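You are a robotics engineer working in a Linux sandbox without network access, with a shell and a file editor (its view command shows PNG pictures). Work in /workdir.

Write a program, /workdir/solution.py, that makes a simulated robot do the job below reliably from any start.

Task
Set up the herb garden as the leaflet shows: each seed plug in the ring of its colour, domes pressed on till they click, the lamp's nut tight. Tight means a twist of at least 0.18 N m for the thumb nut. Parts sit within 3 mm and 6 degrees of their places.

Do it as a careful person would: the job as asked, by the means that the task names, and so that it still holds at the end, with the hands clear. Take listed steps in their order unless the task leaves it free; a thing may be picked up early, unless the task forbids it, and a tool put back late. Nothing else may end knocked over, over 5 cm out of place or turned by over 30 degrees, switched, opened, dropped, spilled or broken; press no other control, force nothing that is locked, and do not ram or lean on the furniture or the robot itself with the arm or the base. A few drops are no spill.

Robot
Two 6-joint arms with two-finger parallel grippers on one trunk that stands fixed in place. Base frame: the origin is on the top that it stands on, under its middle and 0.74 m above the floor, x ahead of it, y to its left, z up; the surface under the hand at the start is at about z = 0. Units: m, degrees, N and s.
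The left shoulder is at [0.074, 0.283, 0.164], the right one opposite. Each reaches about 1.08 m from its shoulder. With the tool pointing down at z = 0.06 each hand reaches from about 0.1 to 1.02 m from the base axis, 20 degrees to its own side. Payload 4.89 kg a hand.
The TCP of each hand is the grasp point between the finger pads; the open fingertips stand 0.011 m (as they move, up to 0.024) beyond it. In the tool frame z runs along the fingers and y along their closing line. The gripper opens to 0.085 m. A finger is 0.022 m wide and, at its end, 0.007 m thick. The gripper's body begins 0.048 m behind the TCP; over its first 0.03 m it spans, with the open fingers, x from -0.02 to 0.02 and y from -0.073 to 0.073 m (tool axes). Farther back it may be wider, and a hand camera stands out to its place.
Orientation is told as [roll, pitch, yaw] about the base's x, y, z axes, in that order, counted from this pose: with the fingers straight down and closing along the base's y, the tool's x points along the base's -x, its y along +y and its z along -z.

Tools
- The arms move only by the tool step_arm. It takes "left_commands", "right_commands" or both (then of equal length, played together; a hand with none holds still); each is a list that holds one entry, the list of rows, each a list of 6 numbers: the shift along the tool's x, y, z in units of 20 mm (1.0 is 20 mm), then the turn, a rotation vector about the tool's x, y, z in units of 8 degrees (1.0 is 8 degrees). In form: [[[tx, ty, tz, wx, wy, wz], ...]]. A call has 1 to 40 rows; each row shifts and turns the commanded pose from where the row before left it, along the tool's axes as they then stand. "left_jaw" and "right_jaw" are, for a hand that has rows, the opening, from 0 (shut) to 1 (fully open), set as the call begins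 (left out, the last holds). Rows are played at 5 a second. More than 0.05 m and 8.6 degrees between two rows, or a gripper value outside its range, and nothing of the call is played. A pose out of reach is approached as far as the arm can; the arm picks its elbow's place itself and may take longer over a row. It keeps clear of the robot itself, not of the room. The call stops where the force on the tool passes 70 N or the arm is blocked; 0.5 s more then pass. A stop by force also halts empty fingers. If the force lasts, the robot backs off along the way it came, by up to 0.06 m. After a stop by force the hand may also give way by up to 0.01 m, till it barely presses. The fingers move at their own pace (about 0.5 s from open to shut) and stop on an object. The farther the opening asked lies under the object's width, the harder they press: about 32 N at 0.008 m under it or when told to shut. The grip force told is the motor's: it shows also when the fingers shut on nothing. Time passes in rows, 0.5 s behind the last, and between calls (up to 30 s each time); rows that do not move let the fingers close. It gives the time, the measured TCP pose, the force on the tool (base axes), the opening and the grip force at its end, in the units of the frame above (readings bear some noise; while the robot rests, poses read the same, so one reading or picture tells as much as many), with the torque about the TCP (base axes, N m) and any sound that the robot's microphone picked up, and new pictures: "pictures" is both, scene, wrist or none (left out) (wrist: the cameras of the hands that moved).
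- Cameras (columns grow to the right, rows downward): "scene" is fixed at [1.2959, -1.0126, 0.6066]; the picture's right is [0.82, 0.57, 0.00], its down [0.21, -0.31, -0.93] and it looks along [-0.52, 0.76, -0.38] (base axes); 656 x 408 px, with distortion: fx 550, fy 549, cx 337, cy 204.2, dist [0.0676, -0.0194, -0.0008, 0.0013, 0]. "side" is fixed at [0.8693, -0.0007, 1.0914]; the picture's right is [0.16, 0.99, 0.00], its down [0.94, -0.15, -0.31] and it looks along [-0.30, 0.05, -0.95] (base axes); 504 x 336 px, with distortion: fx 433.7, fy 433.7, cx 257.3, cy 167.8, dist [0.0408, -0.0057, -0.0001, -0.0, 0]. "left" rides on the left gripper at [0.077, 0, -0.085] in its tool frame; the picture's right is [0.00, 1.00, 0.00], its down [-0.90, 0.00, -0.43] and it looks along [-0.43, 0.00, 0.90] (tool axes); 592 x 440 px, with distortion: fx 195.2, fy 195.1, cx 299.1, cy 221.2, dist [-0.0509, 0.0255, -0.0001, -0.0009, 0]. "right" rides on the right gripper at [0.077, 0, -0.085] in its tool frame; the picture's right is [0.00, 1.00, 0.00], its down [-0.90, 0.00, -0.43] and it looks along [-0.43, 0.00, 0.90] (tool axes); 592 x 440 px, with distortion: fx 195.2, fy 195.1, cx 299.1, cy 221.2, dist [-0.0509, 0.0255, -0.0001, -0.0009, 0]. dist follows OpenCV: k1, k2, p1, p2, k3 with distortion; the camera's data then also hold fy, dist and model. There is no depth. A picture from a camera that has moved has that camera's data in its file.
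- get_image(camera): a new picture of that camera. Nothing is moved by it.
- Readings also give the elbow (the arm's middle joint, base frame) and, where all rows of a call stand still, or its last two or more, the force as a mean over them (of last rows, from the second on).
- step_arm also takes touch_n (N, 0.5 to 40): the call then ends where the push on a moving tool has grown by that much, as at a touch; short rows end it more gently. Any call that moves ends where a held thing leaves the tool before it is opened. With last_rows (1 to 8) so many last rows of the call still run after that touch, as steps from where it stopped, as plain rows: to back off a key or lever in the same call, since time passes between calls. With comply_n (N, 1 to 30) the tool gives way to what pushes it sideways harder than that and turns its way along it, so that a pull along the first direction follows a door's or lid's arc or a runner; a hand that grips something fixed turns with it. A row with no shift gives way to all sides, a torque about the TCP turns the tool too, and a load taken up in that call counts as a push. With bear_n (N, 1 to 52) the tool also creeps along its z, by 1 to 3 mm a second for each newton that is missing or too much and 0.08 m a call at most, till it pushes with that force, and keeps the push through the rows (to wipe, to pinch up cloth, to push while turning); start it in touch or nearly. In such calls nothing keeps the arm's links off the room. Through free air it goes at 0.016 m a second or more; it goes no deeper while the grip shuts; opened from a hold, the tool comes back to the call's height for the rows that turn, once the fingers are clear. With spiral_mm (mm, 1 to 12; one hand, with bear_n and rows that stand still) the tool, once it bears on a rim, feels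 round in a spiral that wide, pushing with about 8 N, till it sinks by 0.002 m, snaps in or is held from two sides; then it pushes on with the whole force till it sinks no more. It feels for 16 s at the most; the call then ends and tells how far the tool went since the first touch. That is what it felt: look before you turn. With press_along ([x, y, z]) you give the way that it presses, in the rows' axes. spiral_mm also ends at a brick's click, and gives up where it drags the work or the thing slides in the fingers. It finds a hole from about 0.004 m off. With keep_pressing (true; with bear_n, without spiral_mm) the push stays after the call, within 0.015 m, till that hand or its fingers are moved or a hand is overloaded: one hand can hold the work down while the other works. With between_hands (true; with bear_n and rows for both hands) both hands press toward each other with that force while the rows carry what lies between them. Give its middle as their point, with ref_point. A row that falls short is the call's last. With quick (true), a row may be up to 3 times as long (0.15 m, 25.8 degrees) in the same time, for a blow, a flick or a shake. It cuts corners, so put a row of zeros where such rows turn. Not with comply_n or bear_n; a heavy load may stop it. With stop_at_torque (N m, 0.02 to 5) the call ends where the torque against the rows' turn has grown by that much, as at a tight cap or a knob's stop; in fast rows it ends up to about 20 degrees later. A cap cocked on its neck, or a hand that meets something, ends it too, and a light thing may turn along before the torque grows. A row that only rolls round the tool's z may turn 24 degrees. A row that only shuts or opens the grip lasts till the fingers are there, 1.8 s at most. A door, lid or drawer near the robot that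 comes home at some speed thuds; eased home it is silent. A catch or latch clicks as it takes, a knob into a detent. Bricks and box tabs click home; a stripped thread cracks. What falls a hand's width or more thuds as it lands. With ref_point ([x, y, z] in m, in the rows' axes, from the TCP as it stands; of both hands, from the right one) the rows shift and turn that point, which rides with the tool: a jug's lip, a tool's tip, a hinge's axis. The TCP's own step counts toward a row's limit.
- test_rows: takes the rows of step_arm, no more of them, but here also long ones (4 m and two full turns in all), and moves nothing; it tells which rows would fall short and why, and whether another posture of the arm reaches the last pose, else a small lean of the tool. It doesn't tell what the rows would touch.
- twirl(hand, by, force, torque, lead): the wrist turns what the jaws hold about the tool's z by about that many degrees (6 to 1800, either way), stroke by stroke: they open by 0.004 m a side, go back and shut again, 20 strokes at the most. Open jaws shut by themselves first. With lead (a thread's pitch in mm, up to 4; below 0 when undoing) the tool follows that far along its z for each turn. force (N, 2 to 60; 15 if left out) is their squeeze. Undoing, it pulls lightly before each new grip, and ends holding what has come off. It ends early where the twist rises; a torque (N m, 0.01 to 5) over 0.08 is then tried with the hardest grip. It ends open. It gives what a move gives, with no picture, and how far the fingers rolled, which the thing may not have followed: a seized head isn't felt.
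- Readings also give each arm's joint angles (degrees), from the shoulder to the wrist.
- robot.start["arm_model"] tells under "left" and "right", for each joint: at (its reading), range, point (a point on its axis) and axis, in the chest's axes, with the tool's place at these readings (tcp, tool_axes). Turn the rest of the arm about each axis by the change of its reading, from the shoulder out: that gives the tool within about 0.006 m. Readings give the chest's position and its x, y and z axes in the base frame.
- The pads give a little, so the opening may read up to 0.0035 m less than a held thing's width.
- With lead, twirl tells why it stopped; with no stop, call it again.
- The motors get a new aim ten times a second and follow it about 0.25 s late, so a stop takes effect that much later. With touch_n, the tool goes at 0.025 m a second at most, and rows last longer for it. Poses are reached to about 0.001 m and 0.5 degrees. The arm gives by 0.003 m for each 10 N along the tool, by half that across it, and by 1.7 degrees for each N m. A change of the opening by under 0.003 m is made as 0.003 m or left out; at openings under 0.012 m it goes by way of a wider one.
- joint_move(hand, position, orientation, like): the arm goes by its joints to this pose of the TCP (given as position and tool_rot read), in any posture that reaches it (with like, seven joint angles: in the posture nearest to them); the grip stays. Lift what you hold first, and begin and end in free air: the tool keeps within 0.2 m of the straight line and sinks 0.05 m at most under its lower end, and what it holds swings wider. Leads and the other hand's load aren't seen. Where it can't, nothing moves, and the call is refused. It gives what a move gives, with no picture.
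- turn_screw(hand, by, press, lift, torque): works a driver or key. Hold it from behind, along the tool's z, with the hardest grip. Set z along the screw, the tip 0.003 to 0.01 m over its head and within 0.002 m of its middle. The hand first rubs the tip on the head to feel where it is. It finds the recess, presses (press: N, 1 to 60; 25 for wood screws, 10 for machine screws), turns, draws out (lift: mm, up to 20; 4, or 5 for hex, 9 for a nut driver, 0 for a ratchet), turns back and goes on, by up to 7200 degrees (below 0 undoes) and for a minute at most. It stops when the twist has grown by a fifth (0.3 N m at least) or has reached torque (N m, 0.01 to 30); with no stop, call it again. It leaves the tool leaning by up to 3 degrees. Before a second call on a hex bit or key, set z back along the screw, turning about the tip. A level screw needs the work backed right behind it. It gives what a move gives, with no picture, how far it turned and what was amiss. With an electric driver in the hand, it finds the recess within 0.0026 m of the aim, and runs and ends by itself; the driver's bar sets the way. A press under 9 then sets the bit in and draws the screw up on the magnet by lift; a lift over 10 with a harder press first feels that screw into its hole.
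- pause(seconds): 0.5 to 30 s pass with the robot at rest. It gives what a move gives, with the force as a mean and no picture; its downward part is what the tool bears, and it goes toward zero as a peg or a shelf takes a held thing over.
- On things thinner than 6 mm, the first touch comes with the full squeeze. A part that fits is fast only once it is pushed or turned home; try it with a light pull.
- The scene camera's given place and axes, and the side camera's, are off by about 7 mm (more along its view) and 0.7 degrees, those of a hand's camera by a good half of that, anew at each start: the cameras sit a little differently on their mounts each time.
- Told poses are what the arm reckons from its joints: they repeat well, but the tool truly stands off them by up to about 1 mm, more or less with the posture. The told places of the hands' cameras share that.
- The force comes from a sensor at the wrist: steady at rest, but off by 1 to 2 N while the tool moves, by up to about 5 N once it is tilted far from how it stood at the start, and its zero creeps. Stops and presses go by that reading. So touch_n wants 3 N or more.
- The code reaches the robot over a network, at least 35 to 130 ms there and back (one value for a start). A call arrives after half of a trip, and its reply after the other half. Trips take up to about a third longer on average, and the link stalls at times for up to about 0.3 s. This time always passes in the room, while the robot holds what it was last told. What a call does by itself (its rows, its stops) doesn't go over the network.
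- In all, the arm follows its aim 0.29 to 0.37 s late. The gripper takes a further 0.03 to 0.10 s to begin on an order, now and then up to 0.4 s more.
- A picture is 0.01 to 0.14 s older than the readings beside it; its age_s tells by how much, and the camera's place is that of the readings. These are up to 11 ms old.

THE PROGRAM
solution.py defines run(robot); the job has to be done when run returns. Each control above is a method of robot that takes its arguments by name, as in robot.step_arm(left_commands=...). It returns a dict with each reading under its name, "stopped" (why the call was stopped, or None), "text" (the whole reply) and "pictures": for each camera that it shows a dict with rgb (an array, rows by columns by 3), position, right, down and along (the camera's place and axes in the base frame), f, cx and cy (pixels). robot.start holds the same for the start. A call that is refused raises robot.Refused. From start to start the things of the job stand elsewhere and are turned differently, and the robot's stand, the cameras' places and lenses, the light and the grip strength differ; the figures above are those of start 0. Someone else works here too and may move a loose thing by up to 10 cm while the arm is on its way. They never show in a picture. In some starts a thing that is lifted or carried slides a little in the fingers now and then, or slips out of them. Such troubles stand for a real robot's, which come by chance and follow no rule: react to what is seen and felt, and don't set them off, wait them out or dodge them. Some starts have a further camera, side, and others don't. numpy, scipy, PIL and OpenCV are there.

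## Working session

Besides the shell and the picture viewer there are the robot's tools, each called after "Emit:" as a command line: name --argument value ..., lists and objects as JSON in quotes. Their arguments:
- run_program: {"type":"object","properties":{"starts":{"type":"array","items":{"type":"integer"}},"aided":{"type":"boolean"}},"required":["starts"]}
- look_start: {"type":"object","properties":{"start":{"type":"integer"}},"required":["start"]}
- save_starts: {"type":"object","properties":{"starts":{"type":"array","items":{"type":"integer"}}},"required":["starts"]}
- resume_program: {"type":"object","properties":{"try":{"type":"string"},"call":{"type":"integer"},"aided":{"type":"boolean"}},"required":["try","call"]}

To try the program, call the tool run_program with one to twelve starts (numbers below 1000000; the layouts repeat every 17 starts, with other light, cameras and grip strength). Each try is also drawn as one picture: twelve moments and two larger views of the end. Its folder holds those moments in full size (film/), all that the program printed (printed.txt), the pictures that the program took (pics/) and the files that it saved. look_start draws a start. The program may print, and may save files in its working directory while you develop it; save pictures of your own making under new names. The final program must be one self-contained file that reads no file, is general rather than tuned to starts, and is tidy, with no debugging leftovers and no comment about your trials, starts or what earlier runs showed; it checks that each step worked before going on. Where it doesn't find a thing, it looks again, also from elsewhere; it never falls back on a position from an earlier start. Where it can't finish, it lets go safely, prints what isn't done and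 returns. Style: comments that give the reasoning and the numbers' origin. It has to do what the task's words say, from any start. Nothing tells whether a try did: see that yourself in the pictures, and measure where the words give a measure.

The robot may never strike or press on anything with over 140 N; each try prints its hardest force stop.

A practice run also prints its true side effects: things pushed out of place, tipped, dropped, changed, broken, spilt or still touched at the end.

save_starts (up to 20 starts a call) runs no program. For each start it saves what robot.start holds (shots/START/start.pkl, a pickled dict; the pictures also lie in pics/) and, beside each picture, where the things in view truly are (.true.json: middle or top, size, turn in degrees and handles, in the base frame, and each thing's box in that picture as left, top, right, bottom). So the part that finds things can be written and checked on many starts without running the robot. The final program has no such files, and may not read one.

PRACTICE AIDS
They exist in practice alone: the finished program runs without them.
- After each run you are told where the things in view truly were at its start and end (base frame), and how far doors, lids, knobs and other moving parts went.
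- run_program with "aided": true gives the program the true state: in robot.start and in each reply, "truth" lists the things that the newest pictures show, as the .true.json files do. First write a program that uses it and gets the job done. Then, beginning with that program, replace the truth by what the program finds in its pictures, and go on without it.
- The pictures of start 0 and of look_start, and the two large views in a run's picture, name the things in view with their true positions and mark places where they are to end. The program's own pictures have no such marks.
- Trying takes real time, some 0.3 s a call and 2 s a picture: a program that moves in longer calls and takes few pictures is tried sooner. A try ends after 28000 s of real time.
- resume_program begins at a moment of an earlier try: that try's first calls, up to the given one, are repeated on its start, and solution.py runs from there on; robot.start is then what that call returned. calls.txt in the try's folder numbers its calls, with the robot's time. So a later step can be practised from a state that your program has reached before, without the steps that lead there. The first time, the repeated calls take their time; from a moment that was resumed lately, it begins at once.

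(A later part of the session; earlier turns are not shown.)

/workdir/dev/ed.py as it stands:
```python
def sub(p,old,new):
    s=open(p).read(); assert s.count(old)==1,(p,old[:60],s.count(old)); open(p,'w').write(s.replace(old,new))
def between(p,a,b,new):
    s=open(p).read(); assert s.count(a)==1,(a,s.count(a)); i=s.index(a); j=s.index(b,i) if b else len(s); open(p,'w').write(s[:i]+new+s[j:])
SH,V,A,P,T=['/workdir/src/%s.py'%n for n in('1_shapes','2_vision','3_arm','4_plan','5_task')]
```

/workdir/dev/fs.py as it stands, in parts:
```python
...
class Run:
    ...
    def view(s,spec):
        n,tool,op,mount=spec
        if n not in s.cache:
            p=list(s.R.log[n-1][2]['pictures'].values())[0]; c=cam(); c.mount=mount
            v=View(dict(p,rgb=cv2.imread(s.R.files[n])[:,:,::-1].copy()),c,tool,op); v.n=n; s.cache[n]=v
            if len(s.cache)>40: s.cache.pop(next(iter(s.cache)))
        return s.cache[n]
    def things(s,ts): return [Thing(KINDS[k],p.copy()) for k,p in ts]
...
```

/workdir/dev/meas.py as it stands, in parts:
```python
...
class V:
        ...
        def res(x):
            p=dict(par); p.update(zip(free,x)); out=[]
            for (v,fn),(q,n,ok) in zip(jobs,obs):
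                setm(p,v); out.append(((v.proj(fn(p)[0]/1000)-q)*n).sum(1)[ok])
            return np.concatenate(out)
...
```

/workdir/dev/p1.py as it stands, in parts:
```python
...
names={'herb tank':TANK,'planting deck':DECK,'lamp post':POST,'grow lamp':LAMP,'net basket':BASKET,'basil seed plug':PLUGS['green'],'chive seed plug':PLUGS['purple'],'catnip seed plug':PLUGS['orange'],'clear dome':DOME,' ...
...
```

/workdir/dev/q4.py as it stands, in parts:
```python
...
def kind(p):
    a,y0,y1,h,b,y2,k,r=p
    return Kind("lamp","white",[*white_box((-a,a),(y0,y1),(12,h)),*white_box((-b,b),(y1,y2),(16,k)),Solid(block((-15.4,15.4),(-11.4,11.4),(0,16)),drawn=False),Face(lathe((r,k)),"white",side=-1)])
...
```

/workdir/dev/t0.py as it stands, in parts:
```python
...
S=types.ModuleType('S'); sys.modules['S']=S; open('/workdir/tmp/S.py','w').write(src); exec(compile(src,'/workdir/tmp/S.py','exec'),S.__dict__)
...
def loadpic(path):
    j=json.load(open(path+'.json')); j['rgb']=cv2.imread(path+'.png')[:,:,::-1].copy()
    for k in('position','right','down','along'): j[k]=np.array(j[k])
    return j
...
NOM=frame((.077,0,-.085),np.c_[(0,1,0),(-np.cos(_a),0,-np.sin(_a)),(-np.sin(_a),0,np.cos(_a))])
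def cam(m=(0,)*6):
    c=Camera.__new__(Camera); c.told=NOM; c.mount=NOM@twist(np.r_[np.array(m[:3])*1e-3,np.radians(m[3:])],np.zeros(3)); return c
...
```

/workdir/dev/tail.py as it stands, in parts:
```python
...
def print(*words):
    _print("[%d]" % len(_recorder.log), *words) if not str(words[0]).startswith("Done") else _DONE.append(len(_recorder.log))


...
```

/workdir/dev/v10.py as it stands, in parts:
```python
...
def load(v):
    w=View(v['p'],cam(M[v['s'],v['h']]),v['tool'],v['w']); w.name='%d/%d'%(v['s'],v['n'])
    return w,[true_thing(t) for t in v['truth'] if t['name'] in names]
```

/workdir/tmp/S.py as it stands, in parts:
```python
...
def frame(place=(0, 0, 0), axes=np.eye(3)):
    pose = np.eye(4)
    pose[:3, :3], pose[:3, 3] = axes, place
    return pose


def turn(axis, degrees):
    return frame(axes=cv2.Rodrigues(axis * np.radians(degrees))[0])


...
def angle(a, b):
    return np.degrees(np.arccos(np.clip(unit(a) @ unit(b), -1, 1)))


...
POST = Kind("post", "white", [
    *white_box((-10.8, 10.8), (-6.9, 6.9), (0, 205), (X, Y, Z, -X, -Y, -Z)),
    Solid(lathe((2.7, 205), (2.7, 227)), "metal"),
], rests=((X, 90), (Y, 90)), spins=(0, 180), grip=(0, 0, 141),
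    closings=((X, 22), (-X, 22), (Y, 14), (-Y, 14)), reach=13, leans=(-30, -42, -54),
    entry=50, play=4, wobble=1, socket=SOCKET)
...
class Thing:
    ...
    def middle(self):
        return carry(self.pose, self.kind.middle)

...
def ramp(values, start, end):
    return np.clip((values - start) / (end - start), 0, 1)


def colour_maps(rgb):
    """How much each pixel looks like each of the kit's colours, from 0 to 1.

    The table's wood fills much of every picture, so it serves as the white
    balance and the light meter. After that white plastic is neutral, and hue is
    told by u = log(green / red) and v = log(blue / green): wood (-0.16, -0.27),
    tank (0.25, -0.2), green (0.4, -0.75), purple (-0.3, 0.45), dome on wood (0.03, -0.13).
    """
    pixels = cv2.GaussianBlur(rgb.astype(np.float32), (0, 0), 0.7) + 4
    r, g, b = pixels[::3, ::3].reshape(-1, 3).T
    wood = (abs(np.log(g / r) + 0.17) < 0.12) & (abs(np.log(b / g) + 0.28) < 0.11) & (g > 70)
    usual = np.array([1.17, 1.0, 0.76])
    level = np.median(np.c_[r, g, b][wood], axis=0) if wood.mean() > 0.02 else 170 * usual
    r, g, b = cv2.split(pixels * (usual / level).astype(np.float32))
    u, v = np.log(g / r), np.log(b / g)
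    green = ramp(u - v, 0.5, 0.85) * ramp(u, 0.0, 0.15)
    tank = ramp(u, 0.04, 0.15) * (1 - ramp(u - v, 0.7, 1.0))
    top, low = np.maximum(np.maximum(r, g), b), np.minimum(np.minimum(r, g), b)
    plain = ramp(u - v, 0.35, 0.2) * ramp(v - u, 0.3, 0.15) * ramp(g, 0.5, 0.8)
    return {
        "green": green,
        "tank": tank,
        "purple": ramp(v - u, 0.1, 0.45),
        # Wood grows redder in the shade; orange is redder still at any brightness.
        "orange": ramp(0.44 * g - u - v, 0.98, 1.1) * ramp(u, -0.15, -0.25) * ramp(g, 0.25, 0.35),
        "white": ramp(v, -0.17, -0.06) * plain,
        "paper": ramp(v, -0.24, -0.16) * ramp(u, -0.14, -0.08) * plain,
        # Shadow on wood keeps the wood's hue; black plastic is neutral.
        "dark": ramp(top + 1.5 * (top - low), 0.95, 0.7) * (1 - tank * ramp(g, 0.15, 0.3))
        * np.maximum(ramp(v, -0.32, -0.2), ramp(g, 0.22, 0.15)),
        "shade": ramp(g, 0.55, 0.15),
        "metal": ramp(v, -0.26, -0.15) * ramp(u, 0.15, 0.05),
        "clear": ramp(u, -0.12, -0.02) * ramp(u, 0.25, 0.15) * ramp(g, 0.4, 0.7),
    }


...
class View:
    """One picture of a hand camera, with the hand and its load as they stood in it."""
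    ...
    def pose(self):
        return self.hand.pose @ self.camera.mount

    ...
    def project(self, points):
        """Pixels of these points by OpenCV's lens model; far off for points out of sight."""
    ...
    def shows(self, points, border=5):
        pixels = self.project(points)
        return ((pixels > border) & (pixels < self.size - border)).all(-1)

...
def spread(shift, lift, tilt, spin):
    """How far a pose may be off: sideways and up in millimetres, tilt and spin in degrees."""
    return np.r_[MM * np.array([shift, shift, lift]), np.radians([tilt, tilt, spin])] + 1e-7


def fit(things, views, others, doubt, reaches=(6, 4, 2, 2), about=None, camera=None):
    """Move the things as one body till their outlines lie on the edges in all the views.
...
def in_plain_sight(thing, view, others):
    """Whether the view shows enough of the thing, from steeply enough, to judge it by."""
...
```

```bash
cd /workdir/dev; cat > ex.py <<'E'
from t0 import *
rows=[]
paths=[(d.split('/')[-1],d) for d in glob.glob('/workdir/shots/*')]+[(d.split('start')[-1],d) for d in glob.glob('/workdir/runs/01[45]_start*') if int(d.split('start')[-1])>16]
for s,d in paths:
    for h in('left','right'):
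        p=loadpic(d+'/pics/000_'+h); im=p['rgb'].astype(float)
        # table patch in front of the robot
        v=View(p,cam(),_t:=S.frame(p['position'],Rotation.from_matrix(np.c_[p['right'],p['down'],p['along']]).as_matrix())@np.linalg.inv(NOM),.085)
        g=np.array([(x,y,0) for x in np.arange(.35,.62,.01) for y in (np.arange(.1,.5,.01) if h=='left' else np.arange(-.5,-.1,.01))])
        u=v.project(g[v.shows(g)]).astype(int); px=im[u[:,1],u[:,0]]
        rows.append((np.median(px,0),s,h,(px[:,0]>=250).mean()))
rows.sort(key=lambda r:r[0][1])
print(len(rows))
for r in rows[:8]+rows[10::12]+rows[-16:]: print(r[0],r[1],r[2],'%.2f'%r[3], 'u %.2f v %.2f'%(np.log(r[0][1]/r[0][0]),np.log(r[0][2]/r[0][1])))
pickle.dump(rows,open('../tmp/expo.pkl','wb'))
E
python3 ex.py
```

```text
224
[130. 105.  71.] 1018 left 0.00 u -0.21 v -0.39
[148.  124.5  88. ] 1059 right 0.00 u -0.17 v -0.35
[156. 128.  89.] 15 left 0.00 u -0.20 v -0.36
[169. 134.  96.] 1020 left 0.00 u -0.23 v -0.33
[154. 135.  98.] 1032 right 0.00 u -0.13 v -0.32
[166.5 137.5 102.5] 1023 right 0.00 u -0.19 v -0.29
[172. 138. 100.] 5 right 0.13 u -0.22 v -0.32
[182. 138.  95.] 1017 right 0.00 u -0.28 v -0.37
[171. 141.  98.] 1034 left 0.00 u -0.19 v -0.36
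[173.5 150.  119. ] 1076 right 0.06 u -0.15 v -0.23
[179.5 154.  111. ] 0 right 0.00 u -0.15 v -0.33
[181.  157.  119.5] 1049 right 0.14 u -0.14 v -0.27
[196. 161. 117.] 1074 left 0.00 u -0.20 v -0.32
[192. 164. 119.] 1048 left 0.00 u -0.16 v -0.32
[201. 166. 120.] 28 left 0.00 u -0.19 v -0.32
[212. 169. 118.] 1001 left 0.25 u -0.23 v -0.36
[209.  172.5 122. ] 1036 right 0.27 u -0.19 v -0.35
[217. 174. 127.] 1023 left 0.12 u -0.22 v -0.31
[218. 176. 127.] 18 left 0.03 u -0.21 v -0.33
[219. 178. 127.] 1038 left 0.00 u -0.21 v -0.34
[223. 180. 131.] 18 right 0.24 u -0.21 v -0.32
[205. 185. 141.] 16 right 0.02 u -0.10 v -0.27
[225.  187.5 138. ] 22 left 0.09 u -0.18 v -0.31
[229. 191. 136.] 1038 right 0.39 u -0.18 v -0.34
[238. 195. 141.] 4 left 0.41 u -0.20 v -0.32
[241. 202. 151.] 1012 right 0.44 u -0.18 v -0.29
[239. 198. 143.] 1009 left 0.42 u -0.19 v -0.33
[238. 200. 146.] 3 left 0.36 u -0.17 v -0.31
[235. 200. 152.] 1051 right 0.43 u -0.16 v -0.27
[237. 200. 147.] 1079 left 0.29 u -0.17 v -0.31
[241. 201. 150.] 1064 left 0.40 u -0.18 v -0.29
[244. 201. 141.] 1002 left 0.47 u -0.19 v -0.35
[241. 202. 151.] 1012 right 0.44 u -0.18 v -0.29
[249. 202. 146.] 1013 left 0.49 u -0.21 v -0.32
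[251. 203. 152.] 1006 left 0.52 u -0.21 v -0.29
[229.  203.5 161. ] 27 left 0.14 u -0.12 v -0.23
[224. 205. 155.] 1073 right 0.37 u -0.09 v -0.28
[246. 207. 155.] 9 right 0.47 u -0.17 v -0.29
[248. 209. 155.] 1058 left 0.49 u -0.17 v -0.30
[254.  210.5 146. ] 25 left 0.64 u -0.19 v -0.37
[253. 223. 164.] 1055 left 0.60 u -0.13 v -0.31
[255. 255. 212.] 24 left 0.93 u 0.00 v -0.18
```

```bash
cd /workdir/dev; cat p1.py | head -50; cat ../shots/1018/pics/000_left.true.json | head -c 900
```

```text
from t0 import *
names={'herb tank':TANK,'planting deck':DECK,'lamp post':POST,'grow lamp':LAMP,'net basket':BASKET,'basil seed plug':PLUGS['green'],'chive seed plug':PLUGS['purple'],'catnip seed plug':PLUGS['orange'],'clear dome':DOME,'thumb nut':NUT}
leaf=pickle.load(open('../tmp/leaf3.pkl','rb'))
def world(s):
    T=[]
    for t in json.load(open(f'/workdir/shots/{s}/pics/000_side.true.json'))['things']:
        k=names.get(t['name'])
        if not k: continue
        th=Thing(k,turn(Z,t['yaw']) if k is not POST else turn(Z,t["yaw"]+(90 if abs(np.sin(np.radians(t["yaw"])))>.7 else 0))@turn(X,90))
        if k is POST and th.pose[1,2]<0: th.pose=turn(Z,180)@th.pose
        th.pose[:3,3]=np.r_[np.array(t['centre'][:2])-th.middle[:2],t['foot_top_z'][0]-th.foot]; T.append(th)
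    x,y,a=leaf[s]; T.append(Thing(LEAFLET,frame((x,y,0))@turn(Z,a)@frame((0,-.0965,0))))
    return T
if __name__=='__main__':
  for s in map(int,sys.argv[1].split(',')):
    robot=types.SimpleNamespace(start=pickle.load(open(f'../shots/{s}/start.pkl','rb')))
    g=Gardener(robot); W=world(s); g.fixed=[W[-1]]; g.built={'tank':[t for t in W if t.kind is TANK][0]}; g.loose=[t for t in W[:-1] if t.kind is not TANK]
    t0=time.time(); g.choose_parking(); out=['park %s'%[a.parking[:3,3].round(2).tolist() for a in(g.right,g.left)]]
    for name,kind,sup,off in STEPS:
        seat=g.seat(g.built[sup],off)
        P=[t for t in g.loose if t.kind is kind]
        if not P: out.append(name+' MISSING'); g.built[name]=Thing(kind,seat); continue
        cost,gr,part=min([(*g.room(arm,p).best_grasp(p,seat),p) for p in P for arm in(g.right,g.left)],key=lambda o:o[0])
        if gr is None: out.append(name+' NONE')
        else:
            room=g.room(gr.arm,part); tool=part.pose@gr.hold; c2,spin=room.best_seat(kind,gr.hold,seat,gr.width+SPARE,tool); t2=seat@turn(Z,spin)@gr.hold; j1,j2=gr.arm.solve(tool),gr.arm.solve(t2)
            out.append('%s:%s c%.1f tilt%d j6 %d>%d L%d/%d'%(name[-5:],gr.arm.side[0],cost,angle(tool[:3,2],-Z),j1[5],j2[5],room.for_links(j1)*1000,room.for_links(j2)*1000)+('' if kind.round else ' cam%d'%angle(t2[:3,0]*(1,1,0),seat[:3,1])))
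        part.pose=seat; g.loose.remove(part); g.built[name]=part
    print(s,'tank yaw %d'%heading(g.built['tank'].pose),'%.1fs'%(time.time()-t0),' | '.join(out))
{"time_s": 0.0, "things": [{"name": "herb tank", "centre": [0.521, -0.013, 0.038], "size": [0.26, 0.133, 0.075], "yaw": 88.0, "tilt": 0, "foot_top_z": [0.0, 0.075], "box": [44, 137, 215, 212]}, {"name": "planting deck", "centre": [0.451, -0.332, 0.016], "size": [0.26, 0.11, 0.021], "yaw": 94.0, "tilt": 0, "foot_top_z": [0.005, 0.026], "box": [-22, 90, 51, 164]}, {"name": "net basket", "centre": [0.555, -0.414, 0.035], "size": [0.052, 0.052, 0.059], "yaw": 94.0, "tilt": 0, "foot_top_z": [0.005, 0.064]}, {"name": "basil seed plug", "centre": [0.61, 0.361, 0.04], "size": [0.035, 0.035, 0.07], "yaw": 87.0, "tilt": 0, "foot_top_z": [0.005, 0.075], "box": [314, 203, 332, 229]}, {"name": "net basket", "centre": [0.548, -0.325, 0.035], "size": [0.052, 0.052, 0.059], "yaw": 94.0, "tilt": 0, "foot_top_z": [0.005, 0.064], "box": [-13, 174, 20, 199]}, {"name": "chive seed plug", "centre": [0.603, 0.
```

```bash
cd /workdir/dev; python3 - <<'E'
from ed import *
sub(V,'''        # Wood grows redder in the shade; orange is redder still at any brightness.
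        "orange": ramp(0.44 * g - u - v, 0.98, 1.1) * ramp(u, -0.15, -0.25) * ramp(g, 0.25, 0.35),
''','''        # Wood grows redder in the shade; orange is redder still at any brightness.
        # In glare, where red is at the end of its range, only the lack of blue tells.
        "orange": np.maximum(
            ramp(0.44 * g - u - v, 0.98, 1.1) * ramp(u, -0.15, -0.25) * ramp(g, 0.25, 0.35),
            ramp(pixels[..., 0], 240, 252) * ramp(v, -0.5, -0.62)),
''')
E
cat > ex2.py <<'E'
"""agreement at the true poses in the start pictures: ex2.py gain"""
from t0 import *
import collections
from p1 import names
gain=float(sys.argv[1]); res=collections.defaultdict(list)
def things_of(path):
    T=[]
    for t in json.load(open(path))['things']:
        k=names.get(t['name'])
        if not k: continue
        th=Thing(k,turn(Z,t['yaw']) if k is not POST else turn(Z,t["yaw"]+(90 if abs(np.sin(np.radians(t["yaw"])))>.7 else 0))@turn(X,90))
        if k is POST and th.pose[1,2]<0: th.pose=turn(Z,180)@th.pose
        th.pose[:3,3]=np.r_[np.array(t['centre'][:2])-th.middle[:2],t['foot_top_z'][0]-th.foot]; T.append(th)
    return T
for d in sorted(glob.glob('/workdir/shots/*')):
    s=d.split('/')[-1]
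    for h in('left','right'):
        p=loadpic(d+'/pics/000_'+h); p['rgb']=(p['rgb']*gain).clip(0,255).astype(np.uint8)
        v=View(p,cam(),frame(p['position'],Rotation.from_matrix(np.c_[p['right'],p['down'],p['along']]).as_matrix())@np.linalg.inv(NOM),.085)
        W=things_of(d+'/pics/000_'+h+'.true.json')
        for t in W:
            O=[o for o in W if o is not t]
            if in_plain_sight(t,v,O) and angle(v.eye-t.middle,Z)<35:
                res[t.kind.name].append((round(fit([replace(t)],[v],O,spread(8,3,1,3),(8,6,4,2,2)),2),s+h[0]))
for k,r in res.items():
    r.sort(); print('%-12s n %3d  p10 %.2f med %.2f  <.6: %2d'%(k,len(r),r[len(r)//10][0],r[len(r)//2][0],sum(a<.6 for a,_ in r)),' '.join('%.2f@%s'%x for x in r[:4]))
E
(python3 ex2.py 1.0 > ../tmp/e1.txt & python3 ex2.py 1.3 > ../tmp/e2.txt; wait); cat ../tmp/e1.txt; echo; cat ../tmp/e2.txt
```

```text
green plug   n  93  p10 0.98 med 1.00  <.6:  0 0.94@1021l 0.96@1007l 0.96@8l 0.97@1003l
purple plug  n  97  p10 0.96 med 0.99  <.6:  0 0.93@1065l 0.93@6l 0.95@1044l 0.95@8l
orange plug  n  97  p10 0.89 med 0.99  <.6:  2 0.43@1045l 0.55@1002l 0.60@1075l 0.63@1013l
post         n  97  p10 0.90 med 0.96  <.6:  0 0.62@1000l 0.83@1031l 0.85@1021l 0.86@1027l
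nut          n  87  p10 0.97 med 1.00  <.6:  0 0.96@1041l 0.97@1003l 0.97@1025l 0.97@1045l
tank         n 107  p10 0.78 med 0.89  <.6:  0 0.69@1041l 0.69@1072l 0.72@1051l 0.74@1053l
deck         n  89  p10 0.84 med 0.91  <.6:  0 0.67@1074r 0.71@4r 0.72@1049r 0.75@1004r
basket       n 266  p10 0.70 med 0.83  <.6:  0 0.60@0r 0.63@1005r 0.64@1012r 0.64@1073r
dome         n 242  p10 0.86 med 0.95  <.6:  0 0.71@1070r 0.72@1001r 0.72@1056r 0.74@1011r
lamp         n  90  p10 1.00 med 1.00  <.6:  0 0.76@1000l 0.94@1021l 0.98@1031l 0.99@1002l

green plug   n  93  p10 0.85 med 0.99  <.6:  0 0.72@1024l 0.74@1053l 0.79@1055l 0.80@1058l
purple plug  n  97  p10 0.96 med 0.99  <.6:  0 0.92@6l 0.93@1065l 0.94@1044l 0.95@1031l
orange plug  n  97  p10 0.38 med 0.60  <.6: 47 0.30@1032l 0.31@1053l 0.32@1001l 0.33@1061l
post         n  97  p10 0.91 med 0.96  <.6:  0 0.84@1000l 0.85@1021l 0.86@1027l 0.86@1064l
nut          n  87  p10 0.97 med 1.00  <.6:  0 0.60@1015l 0.93@1041l 0.97@1003l 0.97@1025l
tank         n 107  p10 0.76 med 0.87  <.6:  0 0.63@1041l 0.64@1053l 0.68@1072l 0.70@1051l
deck         n  89  p10 0.59 med 0.77  <.6:  9 0.55@1004r 0.55@4r 0.58@1042r 0.59@1003r
basket       n 266  p10 0.68 med 0.80  <.6:  3 0.45@1056r 0.52@1062r 0.57@1062r 0.60@0r
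dome         n 242  p10 0.64 med 0.83  <.6: 18 0.41@1053r 0.44@4r 0.45@4r 0.52@1068r
lamp         n  90  p10 0.98 med 1.00  <.6:  0 0.93@1064l 0.95@1071l 0.95@1073l 0.96@1021l
```

```bash
cd /workdir/dev; cat > ex3.py <<'E'
from t0 import *
ims=[]
for s,gain in [('shots/1045',1),('shots/1002',1),('shots/1075',1),('shots/1013',1),('runs/015_start24',1),('shots/1032',1.3),('shots/1053',1.3),('shots/1018',1),('shots/1020',1)]:
    p=loadpic('/workdir/%s/pics/000_left'%s); p['rgb']=(p['rgb']*float(gain)).clip(0,255).astype(np.uint8)
    if 'runs' in s: T=pickle.load(open('/workdir/%s/record.pkl'%s,'rb'))[0]['truth']
    else: T=json.load(open('/workdir/%s/pics/000_left.true.json'%s))['things']
    v=View(p,cam(),frame(p['position'],Rotation.from_matrix(np.c_[p['right'],p['down'],p['along']]).as_matrix())@np.linalg.inv(NOM),.085)
    c=[t for t in T if 'catnip' in t['name']][0]['centre']; x,y=v.project(np.array(c)).astype(int)
    sl=np.s_[max(y-24,0):y+24,max(x-24,0):x+24]
    a=cv2.resize(p['rgb'][sl][:,:,::-1],(192,192),interpolation=cv2.INTER_NEAREST); m=cv2.resize((v.maps['orange'][sl]*255).astype(np.uint8),(192,192),interpolation=cv2.INTER_NEAREST)
    ims.append(np.vstack([a,cv2.cvtColor(m,cv2.COLOR_GRAY2BGR)]))
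    x,y=v.project(np.array(c)+(0,0,.035)).astype(int)
    if len(sys.argv)>1: print(s,gain,' '.join('%d,%d,%d'%tuple(q) for q in p['rgb'][y,x-16:x+17:2]))
cv2.imwrite('../tmp/a.png',np.hstack(ims))
E
python3 ex3.py v
```

```text
shots/1045 1 162,125,78 157,119,73 155,117,72 153,115,71 163,117,66 245,187,115 255,206,128 235,184,119 154,109,68 143,103,73 143,100,68 191,141,85 255,210,131 255,209,134 170,124,69 156,117,71 158,120,74
shots/1002 1 147,109,65 148,105,61 211,141,81 245,172,94 255,215,135 255,216,136 204,159,98 153,108,75 151,109,81 152,111,85 150,107,78 164,115,61 255,216,135 255,219,136 235,196,127 164,125,74 159,122,75
shots/1075 1 188,136,83 189,138,84 188,138,82 197,143,91 201,149,90 211,144,78 255,201,114 255,199,120 161,105,60 153,104,79 152,103,75 176,120,68 255,206,122 255,199,122 224,166,103 224,170,114 229,175,120
shots/1013 1 164,125,81 171,131,83 198,152,97 235,175,110 255,203,124 255,206,123 251,199,131 140,96,63 145,105,82 143,105,81 143,100,74 177,129,76 255,208,128 255,209,133 155,107,56 140,101,61 141,105,65
runs/015_start24 1 253,198,130 252,197,128 254,199,128 251,202,127 255,252,152 255,253,143 255,246,148 192,142,87 189,138,98 187,135,92 225,184,113 255,252,151 255,254,154 252,231,141 252,205,131 240,184,117 237,180,114
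shots/1032 1.3 169,122,71 163,115,68 162,114,68 167,119,72 167,110,57 255,222,139 255,255,157 255,250,165 182,120,75 183,128,96 184,132,100 182,124,85 255,201,126 255,255,161 255,254,165 185,123,63 180,128,79
shots/1053 1.3 195,153,96 197,153,96 195,150,93 223,166,97 255,255,163 255,255,176 255,210,136 189,143,98 183,137,100 195,143,93 255,228,146 255,255,179 255,255,167 231,184,115 211,170,111 202,163,109 197,159,106
shots/1018 1 116,93,61 111,87,56 109,85,53 126,95,56 171,128,78 160,118,70 95,63,37 86,61,46 86,61,46 98,66,38 163,123,75 172,130,78 146,112,68 128,100,64 109,84,53 98,75,46 94,72,43
shots/1020 1 109,80,49 138,97,55 194,141,83 202,146,83 186,135,80 125,85,51 105,72,52 104,74,56 104,73,55 108,73,47 160,116,72 202,154,95 202,154,94 186,140,88 155,118,77 149,117,79 142,111,75
```

View /workdir/tmp/a.png

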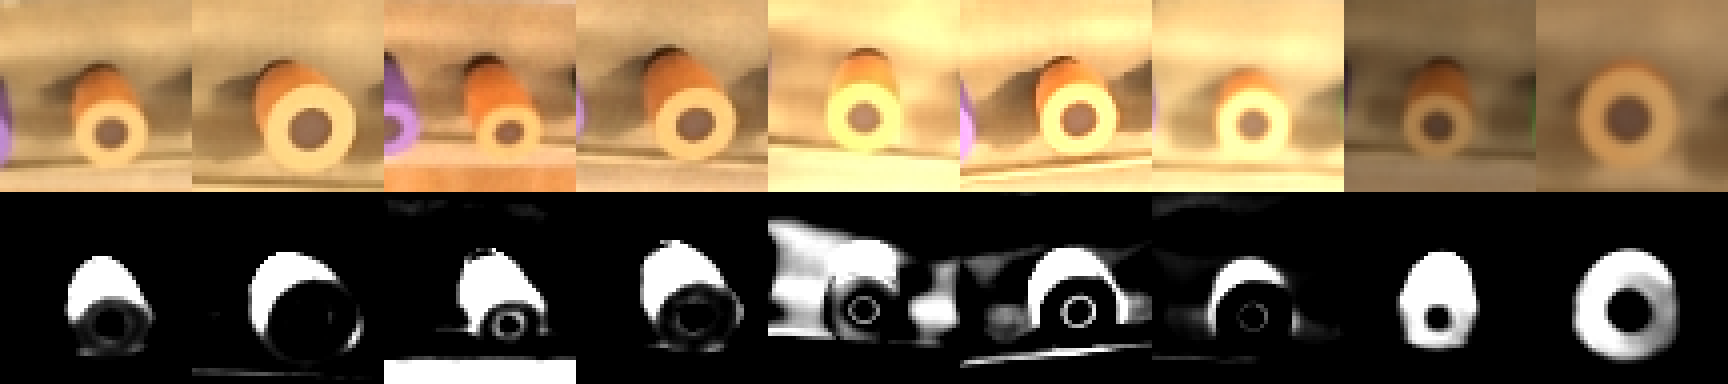

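```bash
cd /workdir/dev; python3 - <<'E'
from ed import *
between(V,'''        # Wood grows redder in the shade; orange''','''        "white":''','''        # Wood grows redder in the shade; orange is redder still at any brightness.
        "orange": ramp(0.44 * g - u - v, 0.98, 1.2) * ramp(u, -0.15, -0.25) * ramp(g, 0.25, 0.35),
''')
sub(V,'''    r, g, b = pixels[::3, ::3].reshape(-1, 3).T
''','''    # Red is the first to run out of range in glare. On wood and orange alike u is 0.6 v.
    r, g, b = cv2.split(pixels)
    pixels[..., 0] += ramp(r, 240, 255) * (g * (g / b) ** 0.6 - r).clip(0)
    r, g, b = pixels[::3, ::3].reshape(-1, 3).T
''')
E
python3 ex3.py; (python3 ex2.py 1.0 > ../tmp/e1.txt & python3 ex2.py 1.3 > ../tmp/e2.txt; wait); cat ../tmp/e1.txt; echo; cat ../tmp/e2.txt
```

```text
green plug   n  93  p10 0.98 med 1.00  <.6:  0 0.94@1021l 0.96@1007l 0.96@8l 0.97@1003l
purple plug  n  97  p10 0.96 med 0.99  <.6:  0 0.93@1065l 0.93@6l 0.95@1044l 0.95@8l
orange plug  n  97  p10 0.95 med 0.99  <.6:  0 0.87@1046l 0.92@1011l 0.92@1054l 0.93@1045l
post         n  97  p10 0.90 med 0.96  <.6:  0 0.62@1000l 0.83@1031l 0.85@1021l 0.86@1027l
nut          n  87  p10 0.97 med 1.00  <.6:  0 0.96@1041l 0.97@1003l 0.97@1025l 0.97@1045l
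tank         n 107  p10 0.78 med 0.89  <.6:  0 0.69@1041l 0.69@1072l 0.72@1051l 0.75@1053l
deck         n  89  p10 0.83 med 0.92  <.6:  0 0.67@1074r 0.71@1049r 0.71@4r 0.74@1004r
basket       n 266  p10 0.69 med 0.83  <.6:  0 0.60@0r 0.63@1005r 0.64@1012r 0.64@1073r
dome         n 242  p10 0.86 med 0.95  <.6:  0 0.71@1070r 0.72@1056r 0.74@1011r 0.76@1041r
lamp         n  90  p10 1.00 med 1.00  <.6:  0 0.76@1000l 0.94@1021l 0.98@1031l 0.99@1002l

green plug   n  93  p10 0.85 med 0.99  <.6:  0 0.67@1055l 0.72@1024l 0.75@1053l 0.80@1058l
purple plug  n  97  p10 0.96 med 0.99  <.6:  0 0.92@6l 0.93@1065l 0.94@1044l 0.95@1031l
orange plug  n  97  p10 0.93 med 0.98  <.6:  2 0.49@1053l 0.58@1002l 0.80@1009l 0.82@1047l
post         n  97  p10 0.90 med 0.96  <.6:  0 0.84@1021l 0.85@1000l 0.86@1027l 0.86@1064l
nut          n  87  p10 0.97 med 1.00  <.6:  0 0.96@1041l 0.97@1003l 0.97@1025l 0.97@1045l
tank         n 107  p10 0.76 med 0.87  <.6:  0 0.64@1041l 0.69@1053l 0.70@1051l 0.70@1075l
deck         n  89  p10 0.60 med 0.80  <.6:  8 0.55@1004r 0.55@4r 0.58@1028r 0.59@1020r
basket       n 266  p10 0.70 med 0.83  <.6:  1 0.59@0r 0.62@1005r 0.62@1037r 0.65@1012r
dome         n 242  p10 0.73 med 0.89  <.6:  7 0.42@1038r 0.42@1038r 0.46@1038r 0.49@1062r
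lamp         n  90  p10 0.98 med 1.00  <.6:  0 0.93@1064l 0.95@1071l 0.95@1073l 0.96@1021l
```

View /workdir/tmp/a.png

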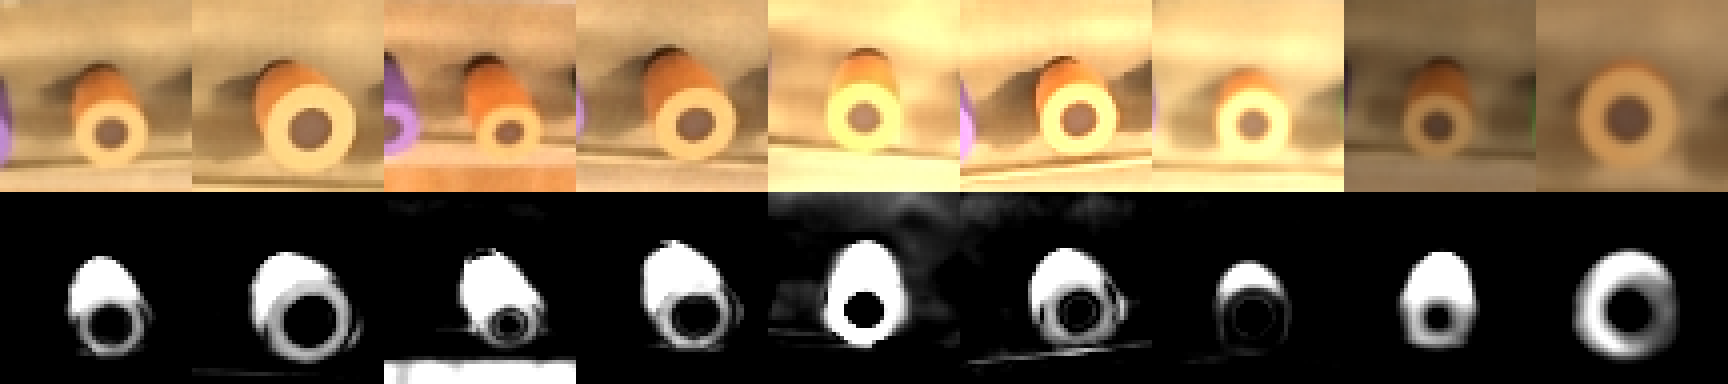

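```bash
cd /workdir/dev; cat > reg.py <<'E'
"""stored fits against the present maps: reg.py PREFIX gain"""
from fs import *
import collections
gain=float(sys.argv[2]); res=collections.defaultdict(list)
if gain!=1:
    _r=cv2.imread; cv2.imread=lambda f:(_r(f)*gain).clip(0,255).astype(np.uint8)
for d in sorted(glob.glob('/workdir/runs/%s_start*'%sys.argv[1])):
    run=os.path.basename(d); r=Run(run)
    for i,f in enumerate(r.fits):
        if f['who'] in('measure','sits','follow_garden') and f['sure']>.3 or (run.endswith('24') and f['who']=='forget_moved' and f['after'][0][0]=='orange plug'):
            if f['who']=='follow_garden' and i%3: continue
            T=r.things(f['after']); O=r.things(f['others']); vs=[r.view(v) for v in f['views']]
            res[f['who'],T[0].kind.name].append((round(fit(T,vs,O,spread(1,1,.5,.5),(2,)),2),round(f['sure'],2),run[-2:]+':%d'%i))
for k,r in sorted(res.items()):
    r.sort(); print('%-13s %-11s n %3d p10 %.2f (was %.2f)'%(*k,len(r),r[len(r)//10][0],sorted(x[1] for x in r)[len(r)//10]),' '.join('%.2f<%.2f@%s'%x for x in r[:3]))
E
(python3 reg.py 015 1.0 > ../tmp/e1.txt & python3 reg.py 015 1.25 > ../tmp/e2.txt; wait); cat ../tmp/e1.txt; echo; cat ../tmp/e2.txt
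```

```text
follow_garden tank        n  76 p10 0.65 (was 0.64) 0.59<0.59@21:819 0.61<0.53@28:657 0.62<0.64@25:921
forget_moved  orange plug n   3 p10 0.18 (was 0.10) 0.18<0.10@24:486 0.23<0.11@24:528 0.28<0.12@24:444
measure       basket      n 110 p10 0.86 (was 0.82) 0.78<0.80@18:268 0.82<0.81@31:62 0.84<0.78@28:171
measure       deck        n  36 p10 0.92 (was 0.87) 0.91<0.83@31:43 0.91<0.86@21:121 0.91<0.87@21:120
measure       dome        n  81 p10 0.68 (was 0.64) 0.58<0.58@25:827 0.60<0.55@25:828 0.60<0.61@25:439
measure       green plug  n  32 p10 0.94 (was 0.94) 0.93<0.93@25:391 0.93<0.93@31:206 0.93<0.94@26:584
measure       lamp        n  28 p10 0.86 (was 0.86) 0.81<0.81@25:1130 0.83<0.77@25:1131 0.86<0.86@22:863
measure       nut         n  27 p10 0.93 (was 0.93) 0.86<0.86@21:1287 0.87<0.87@21:1288 0.93<0.93@26:967
measure       orange plug n  27 p10 0.95 (was 0.95) 0.94<0.95@25:423 0.94<0.95@25:424 0.95<0.95@26:616
measure       post        n  18 p10 0.89 (was 0.90) 0.77<0.75@25:1118 0.89<0.90@26:941 0.91<0.91@26:944
measure       purple plug n  30 p10 0.93 (was 0.94) 0.92<0.92@18:319 0.92<0.92@25:407 0.92<0.93@25:408
sits          basket      n  36 p10 0.81 (was 0.82) 0.78<0.76@30:87 0.79<0.77@27:361 0.79<0.78@31:160
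sits          deck        n  12 p10 0.88 (was 0.88) 0.88<0.85@26:247 0.88<0.88@30:49 0.93<0.89@31:50
sits          dome        n  27 p10 0.89 (was 0.91) 0.85<0.91@27:626 0.88<0.88@31:559 0.89<0.88@30:288
sits          green plug  n  10 p10 1.00 (was 1.00) 0.89<0.89@24:221 1.00<1.00@18:311 1.00<1.00@21:568
sits          lamp        n   9 p10 0.90 (was 0.86) 0.90<0.86@28:843 0.91<0.91@22:871 0.92<0.91@31:681
sits          nut         n   9 p10 0.91 (was 0.91) 0.91<0.91@31:693 0.93<0.93@22:883 0.93<0.93@30:506
sits          orange plug n   9 p10 1.00 (was 0.99) 1.00<0.99@28:245 1.00<1.00@18:342 1.00<1.00@21:601
sits          post        n   9 p10 0.83 (was 0.85) 0.83<0.85@26:951 0.91<0.90@27:849 0.91<0.92@31:571
sits          purple plug n  10 p10 0.98 (was 0.98) 0.97<0.95@24:235 0.98<0.98@26:607 0.98<0.98@30:231

follow_garden tank        n  76 p10 0.63 (was 0.64) 0.42<0.51@24:216 0.53<0.64@24:219 0.55<0.58@21:543
forget_moved  orange plug n   3 p10 0.23 (was 0.10) 0.23<0.10@24:486 0.25<0.11@24:528 0.32<0.12@24:444
measure       basket      n 110 p10 0.85 (was 0.82) 0.80<0.80@18:268 0.82<0.81@31:62 0.83<0.82@30:63
measure       deck        n  36 p10 0.89 (was 0.87) 0.87<0.86@21:121 0.87<0.87@21:120 0.89<0.83@31:43
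measure       dome        n  81 p10 0.62 (was 0.64) 0.52<0.61@21:725 0.52<0.62@21:726 0.56<0.79@21:714
measure       green plug  n  32 p10 0.92 (was 0.94) 0.71<0.95@24:214 0.72<0.96@24:213 0.89<1.00@24:208
measure       lamp        n  28 p10 0.86 (was 0.86) 0.84<0.77@25:1131 0.84<0.81@25:1130 0.86<0.86@22:863
measure       nut         n  27 p10 0.93 (was 0.93) 0.88<0.86@21:1287 0.88<0.87@21:1288 0.93<0.93@26:967
measure       orange plug n  27 p10 0.93 (was 0.95) 0.91<0.95@25:424 0.92<0.95@26:616 0.93<0.95@25:423
measure       post        n  18 p10 0.91 (was 0.90) 0.74<0.75@25:1118 0.91<0.90@26:941 0.91<0.91@26:944
measure       purple plug n  30 p10 0.93 (was 0.94) 0.92<0.92@18:319 0.92<0.92@25:407 0.93<0.93@25:408
sits          basket      n  36 p10 0.83 (was 0.82) 0.79<0.76@30:87 0.81<0.77@27:361 0.82<0.78@31:160
sits          deck        n  12 p10 0.85 (was 0.88) 0.85<0.85@26:247 0.85<0.88@30:49 0.90<0.90@21:310
sits          dome        n  27 p10 0.63 (was 0.91) 0.60<0.91@26:820 0.62<0.95@21:915 0.63<0.94@21:721
sits          green plug  n  10 p10 1.00 (was 1.00) 0.38<0.89@24:221 1.00<1.00@18:311 1.00<1.00@21:568
sits          lamp        n   9 p10 0.83 (was 0.86) 0.83<0.97@21:1283 0.90<0.86@28:843 0.90<0.91@31:681
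sits          nut         n   9 p10 0.93 (was 0.91) 0.93<0.93@22:883 0.93<0.93@30:506 0.96<0.91@31:693
sits          orange plug n   9 p10 0.98 (was 0.99) 0.98<1.00@25:431 0.99<1.00@31:246 1.00<0.99@28:245
sits          post        n   9 p10 0.78 (was 0.85) 0.78<0.90@27:849 0.86<0.85@26:951 0.93<0.92@31:571
sits          purple plug n  10 p10 0.98 (was 0.98) 0.58<0.95@24:235 0.98<0.98@30:231 0.98<0.99@27:504
```

```bash
cd /workdir/dev; python3 - <<'E'
from fs import *
r=Run('015_start24')
ims=[]
for n in (350,386):
    im=cv2.imread(r.R.files[n]); m=colour_maps(im[:,:,::-1])['orange']
    ims.append(np.vstack([im[:300],cv2.cvtColor((m*255).astype(np.uint8),cv2.COLOR_GRAY2BGR)[:300]]))
    print(' '.join('%d,%d,%d'%tuple(q) for q in im[122,255:345:4,::-1]))
cv2.imwrite('../tmp/a.png',np.hstack(ims))
E
```

```text
255,209,130 255,204,126 255,201,125 254,198,124 255,200,127 255,200,127 254,215,116 255,236,104 255,233,101 235,185,107 161,124,96 157,120,93 147,112,87 142,108,82 237,180,98 255,230,102 255,242,109 254,233,137 254,233,159 254,240,165 255,251,174 255,255,184 255,255,192
255,199,125 254,195,122 253,192,120 253,193,121 252,192,121 247,189,114 255,229,104 255,230,100 255,217,110 166,127,99 158,122,94 151,115,91 143,111,86 139,101,72 255,218,101 255,231,102 255,232,108 254,224,152 253,233,160 253,240,165 255,253,177 255,255,187 255,255,196
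```

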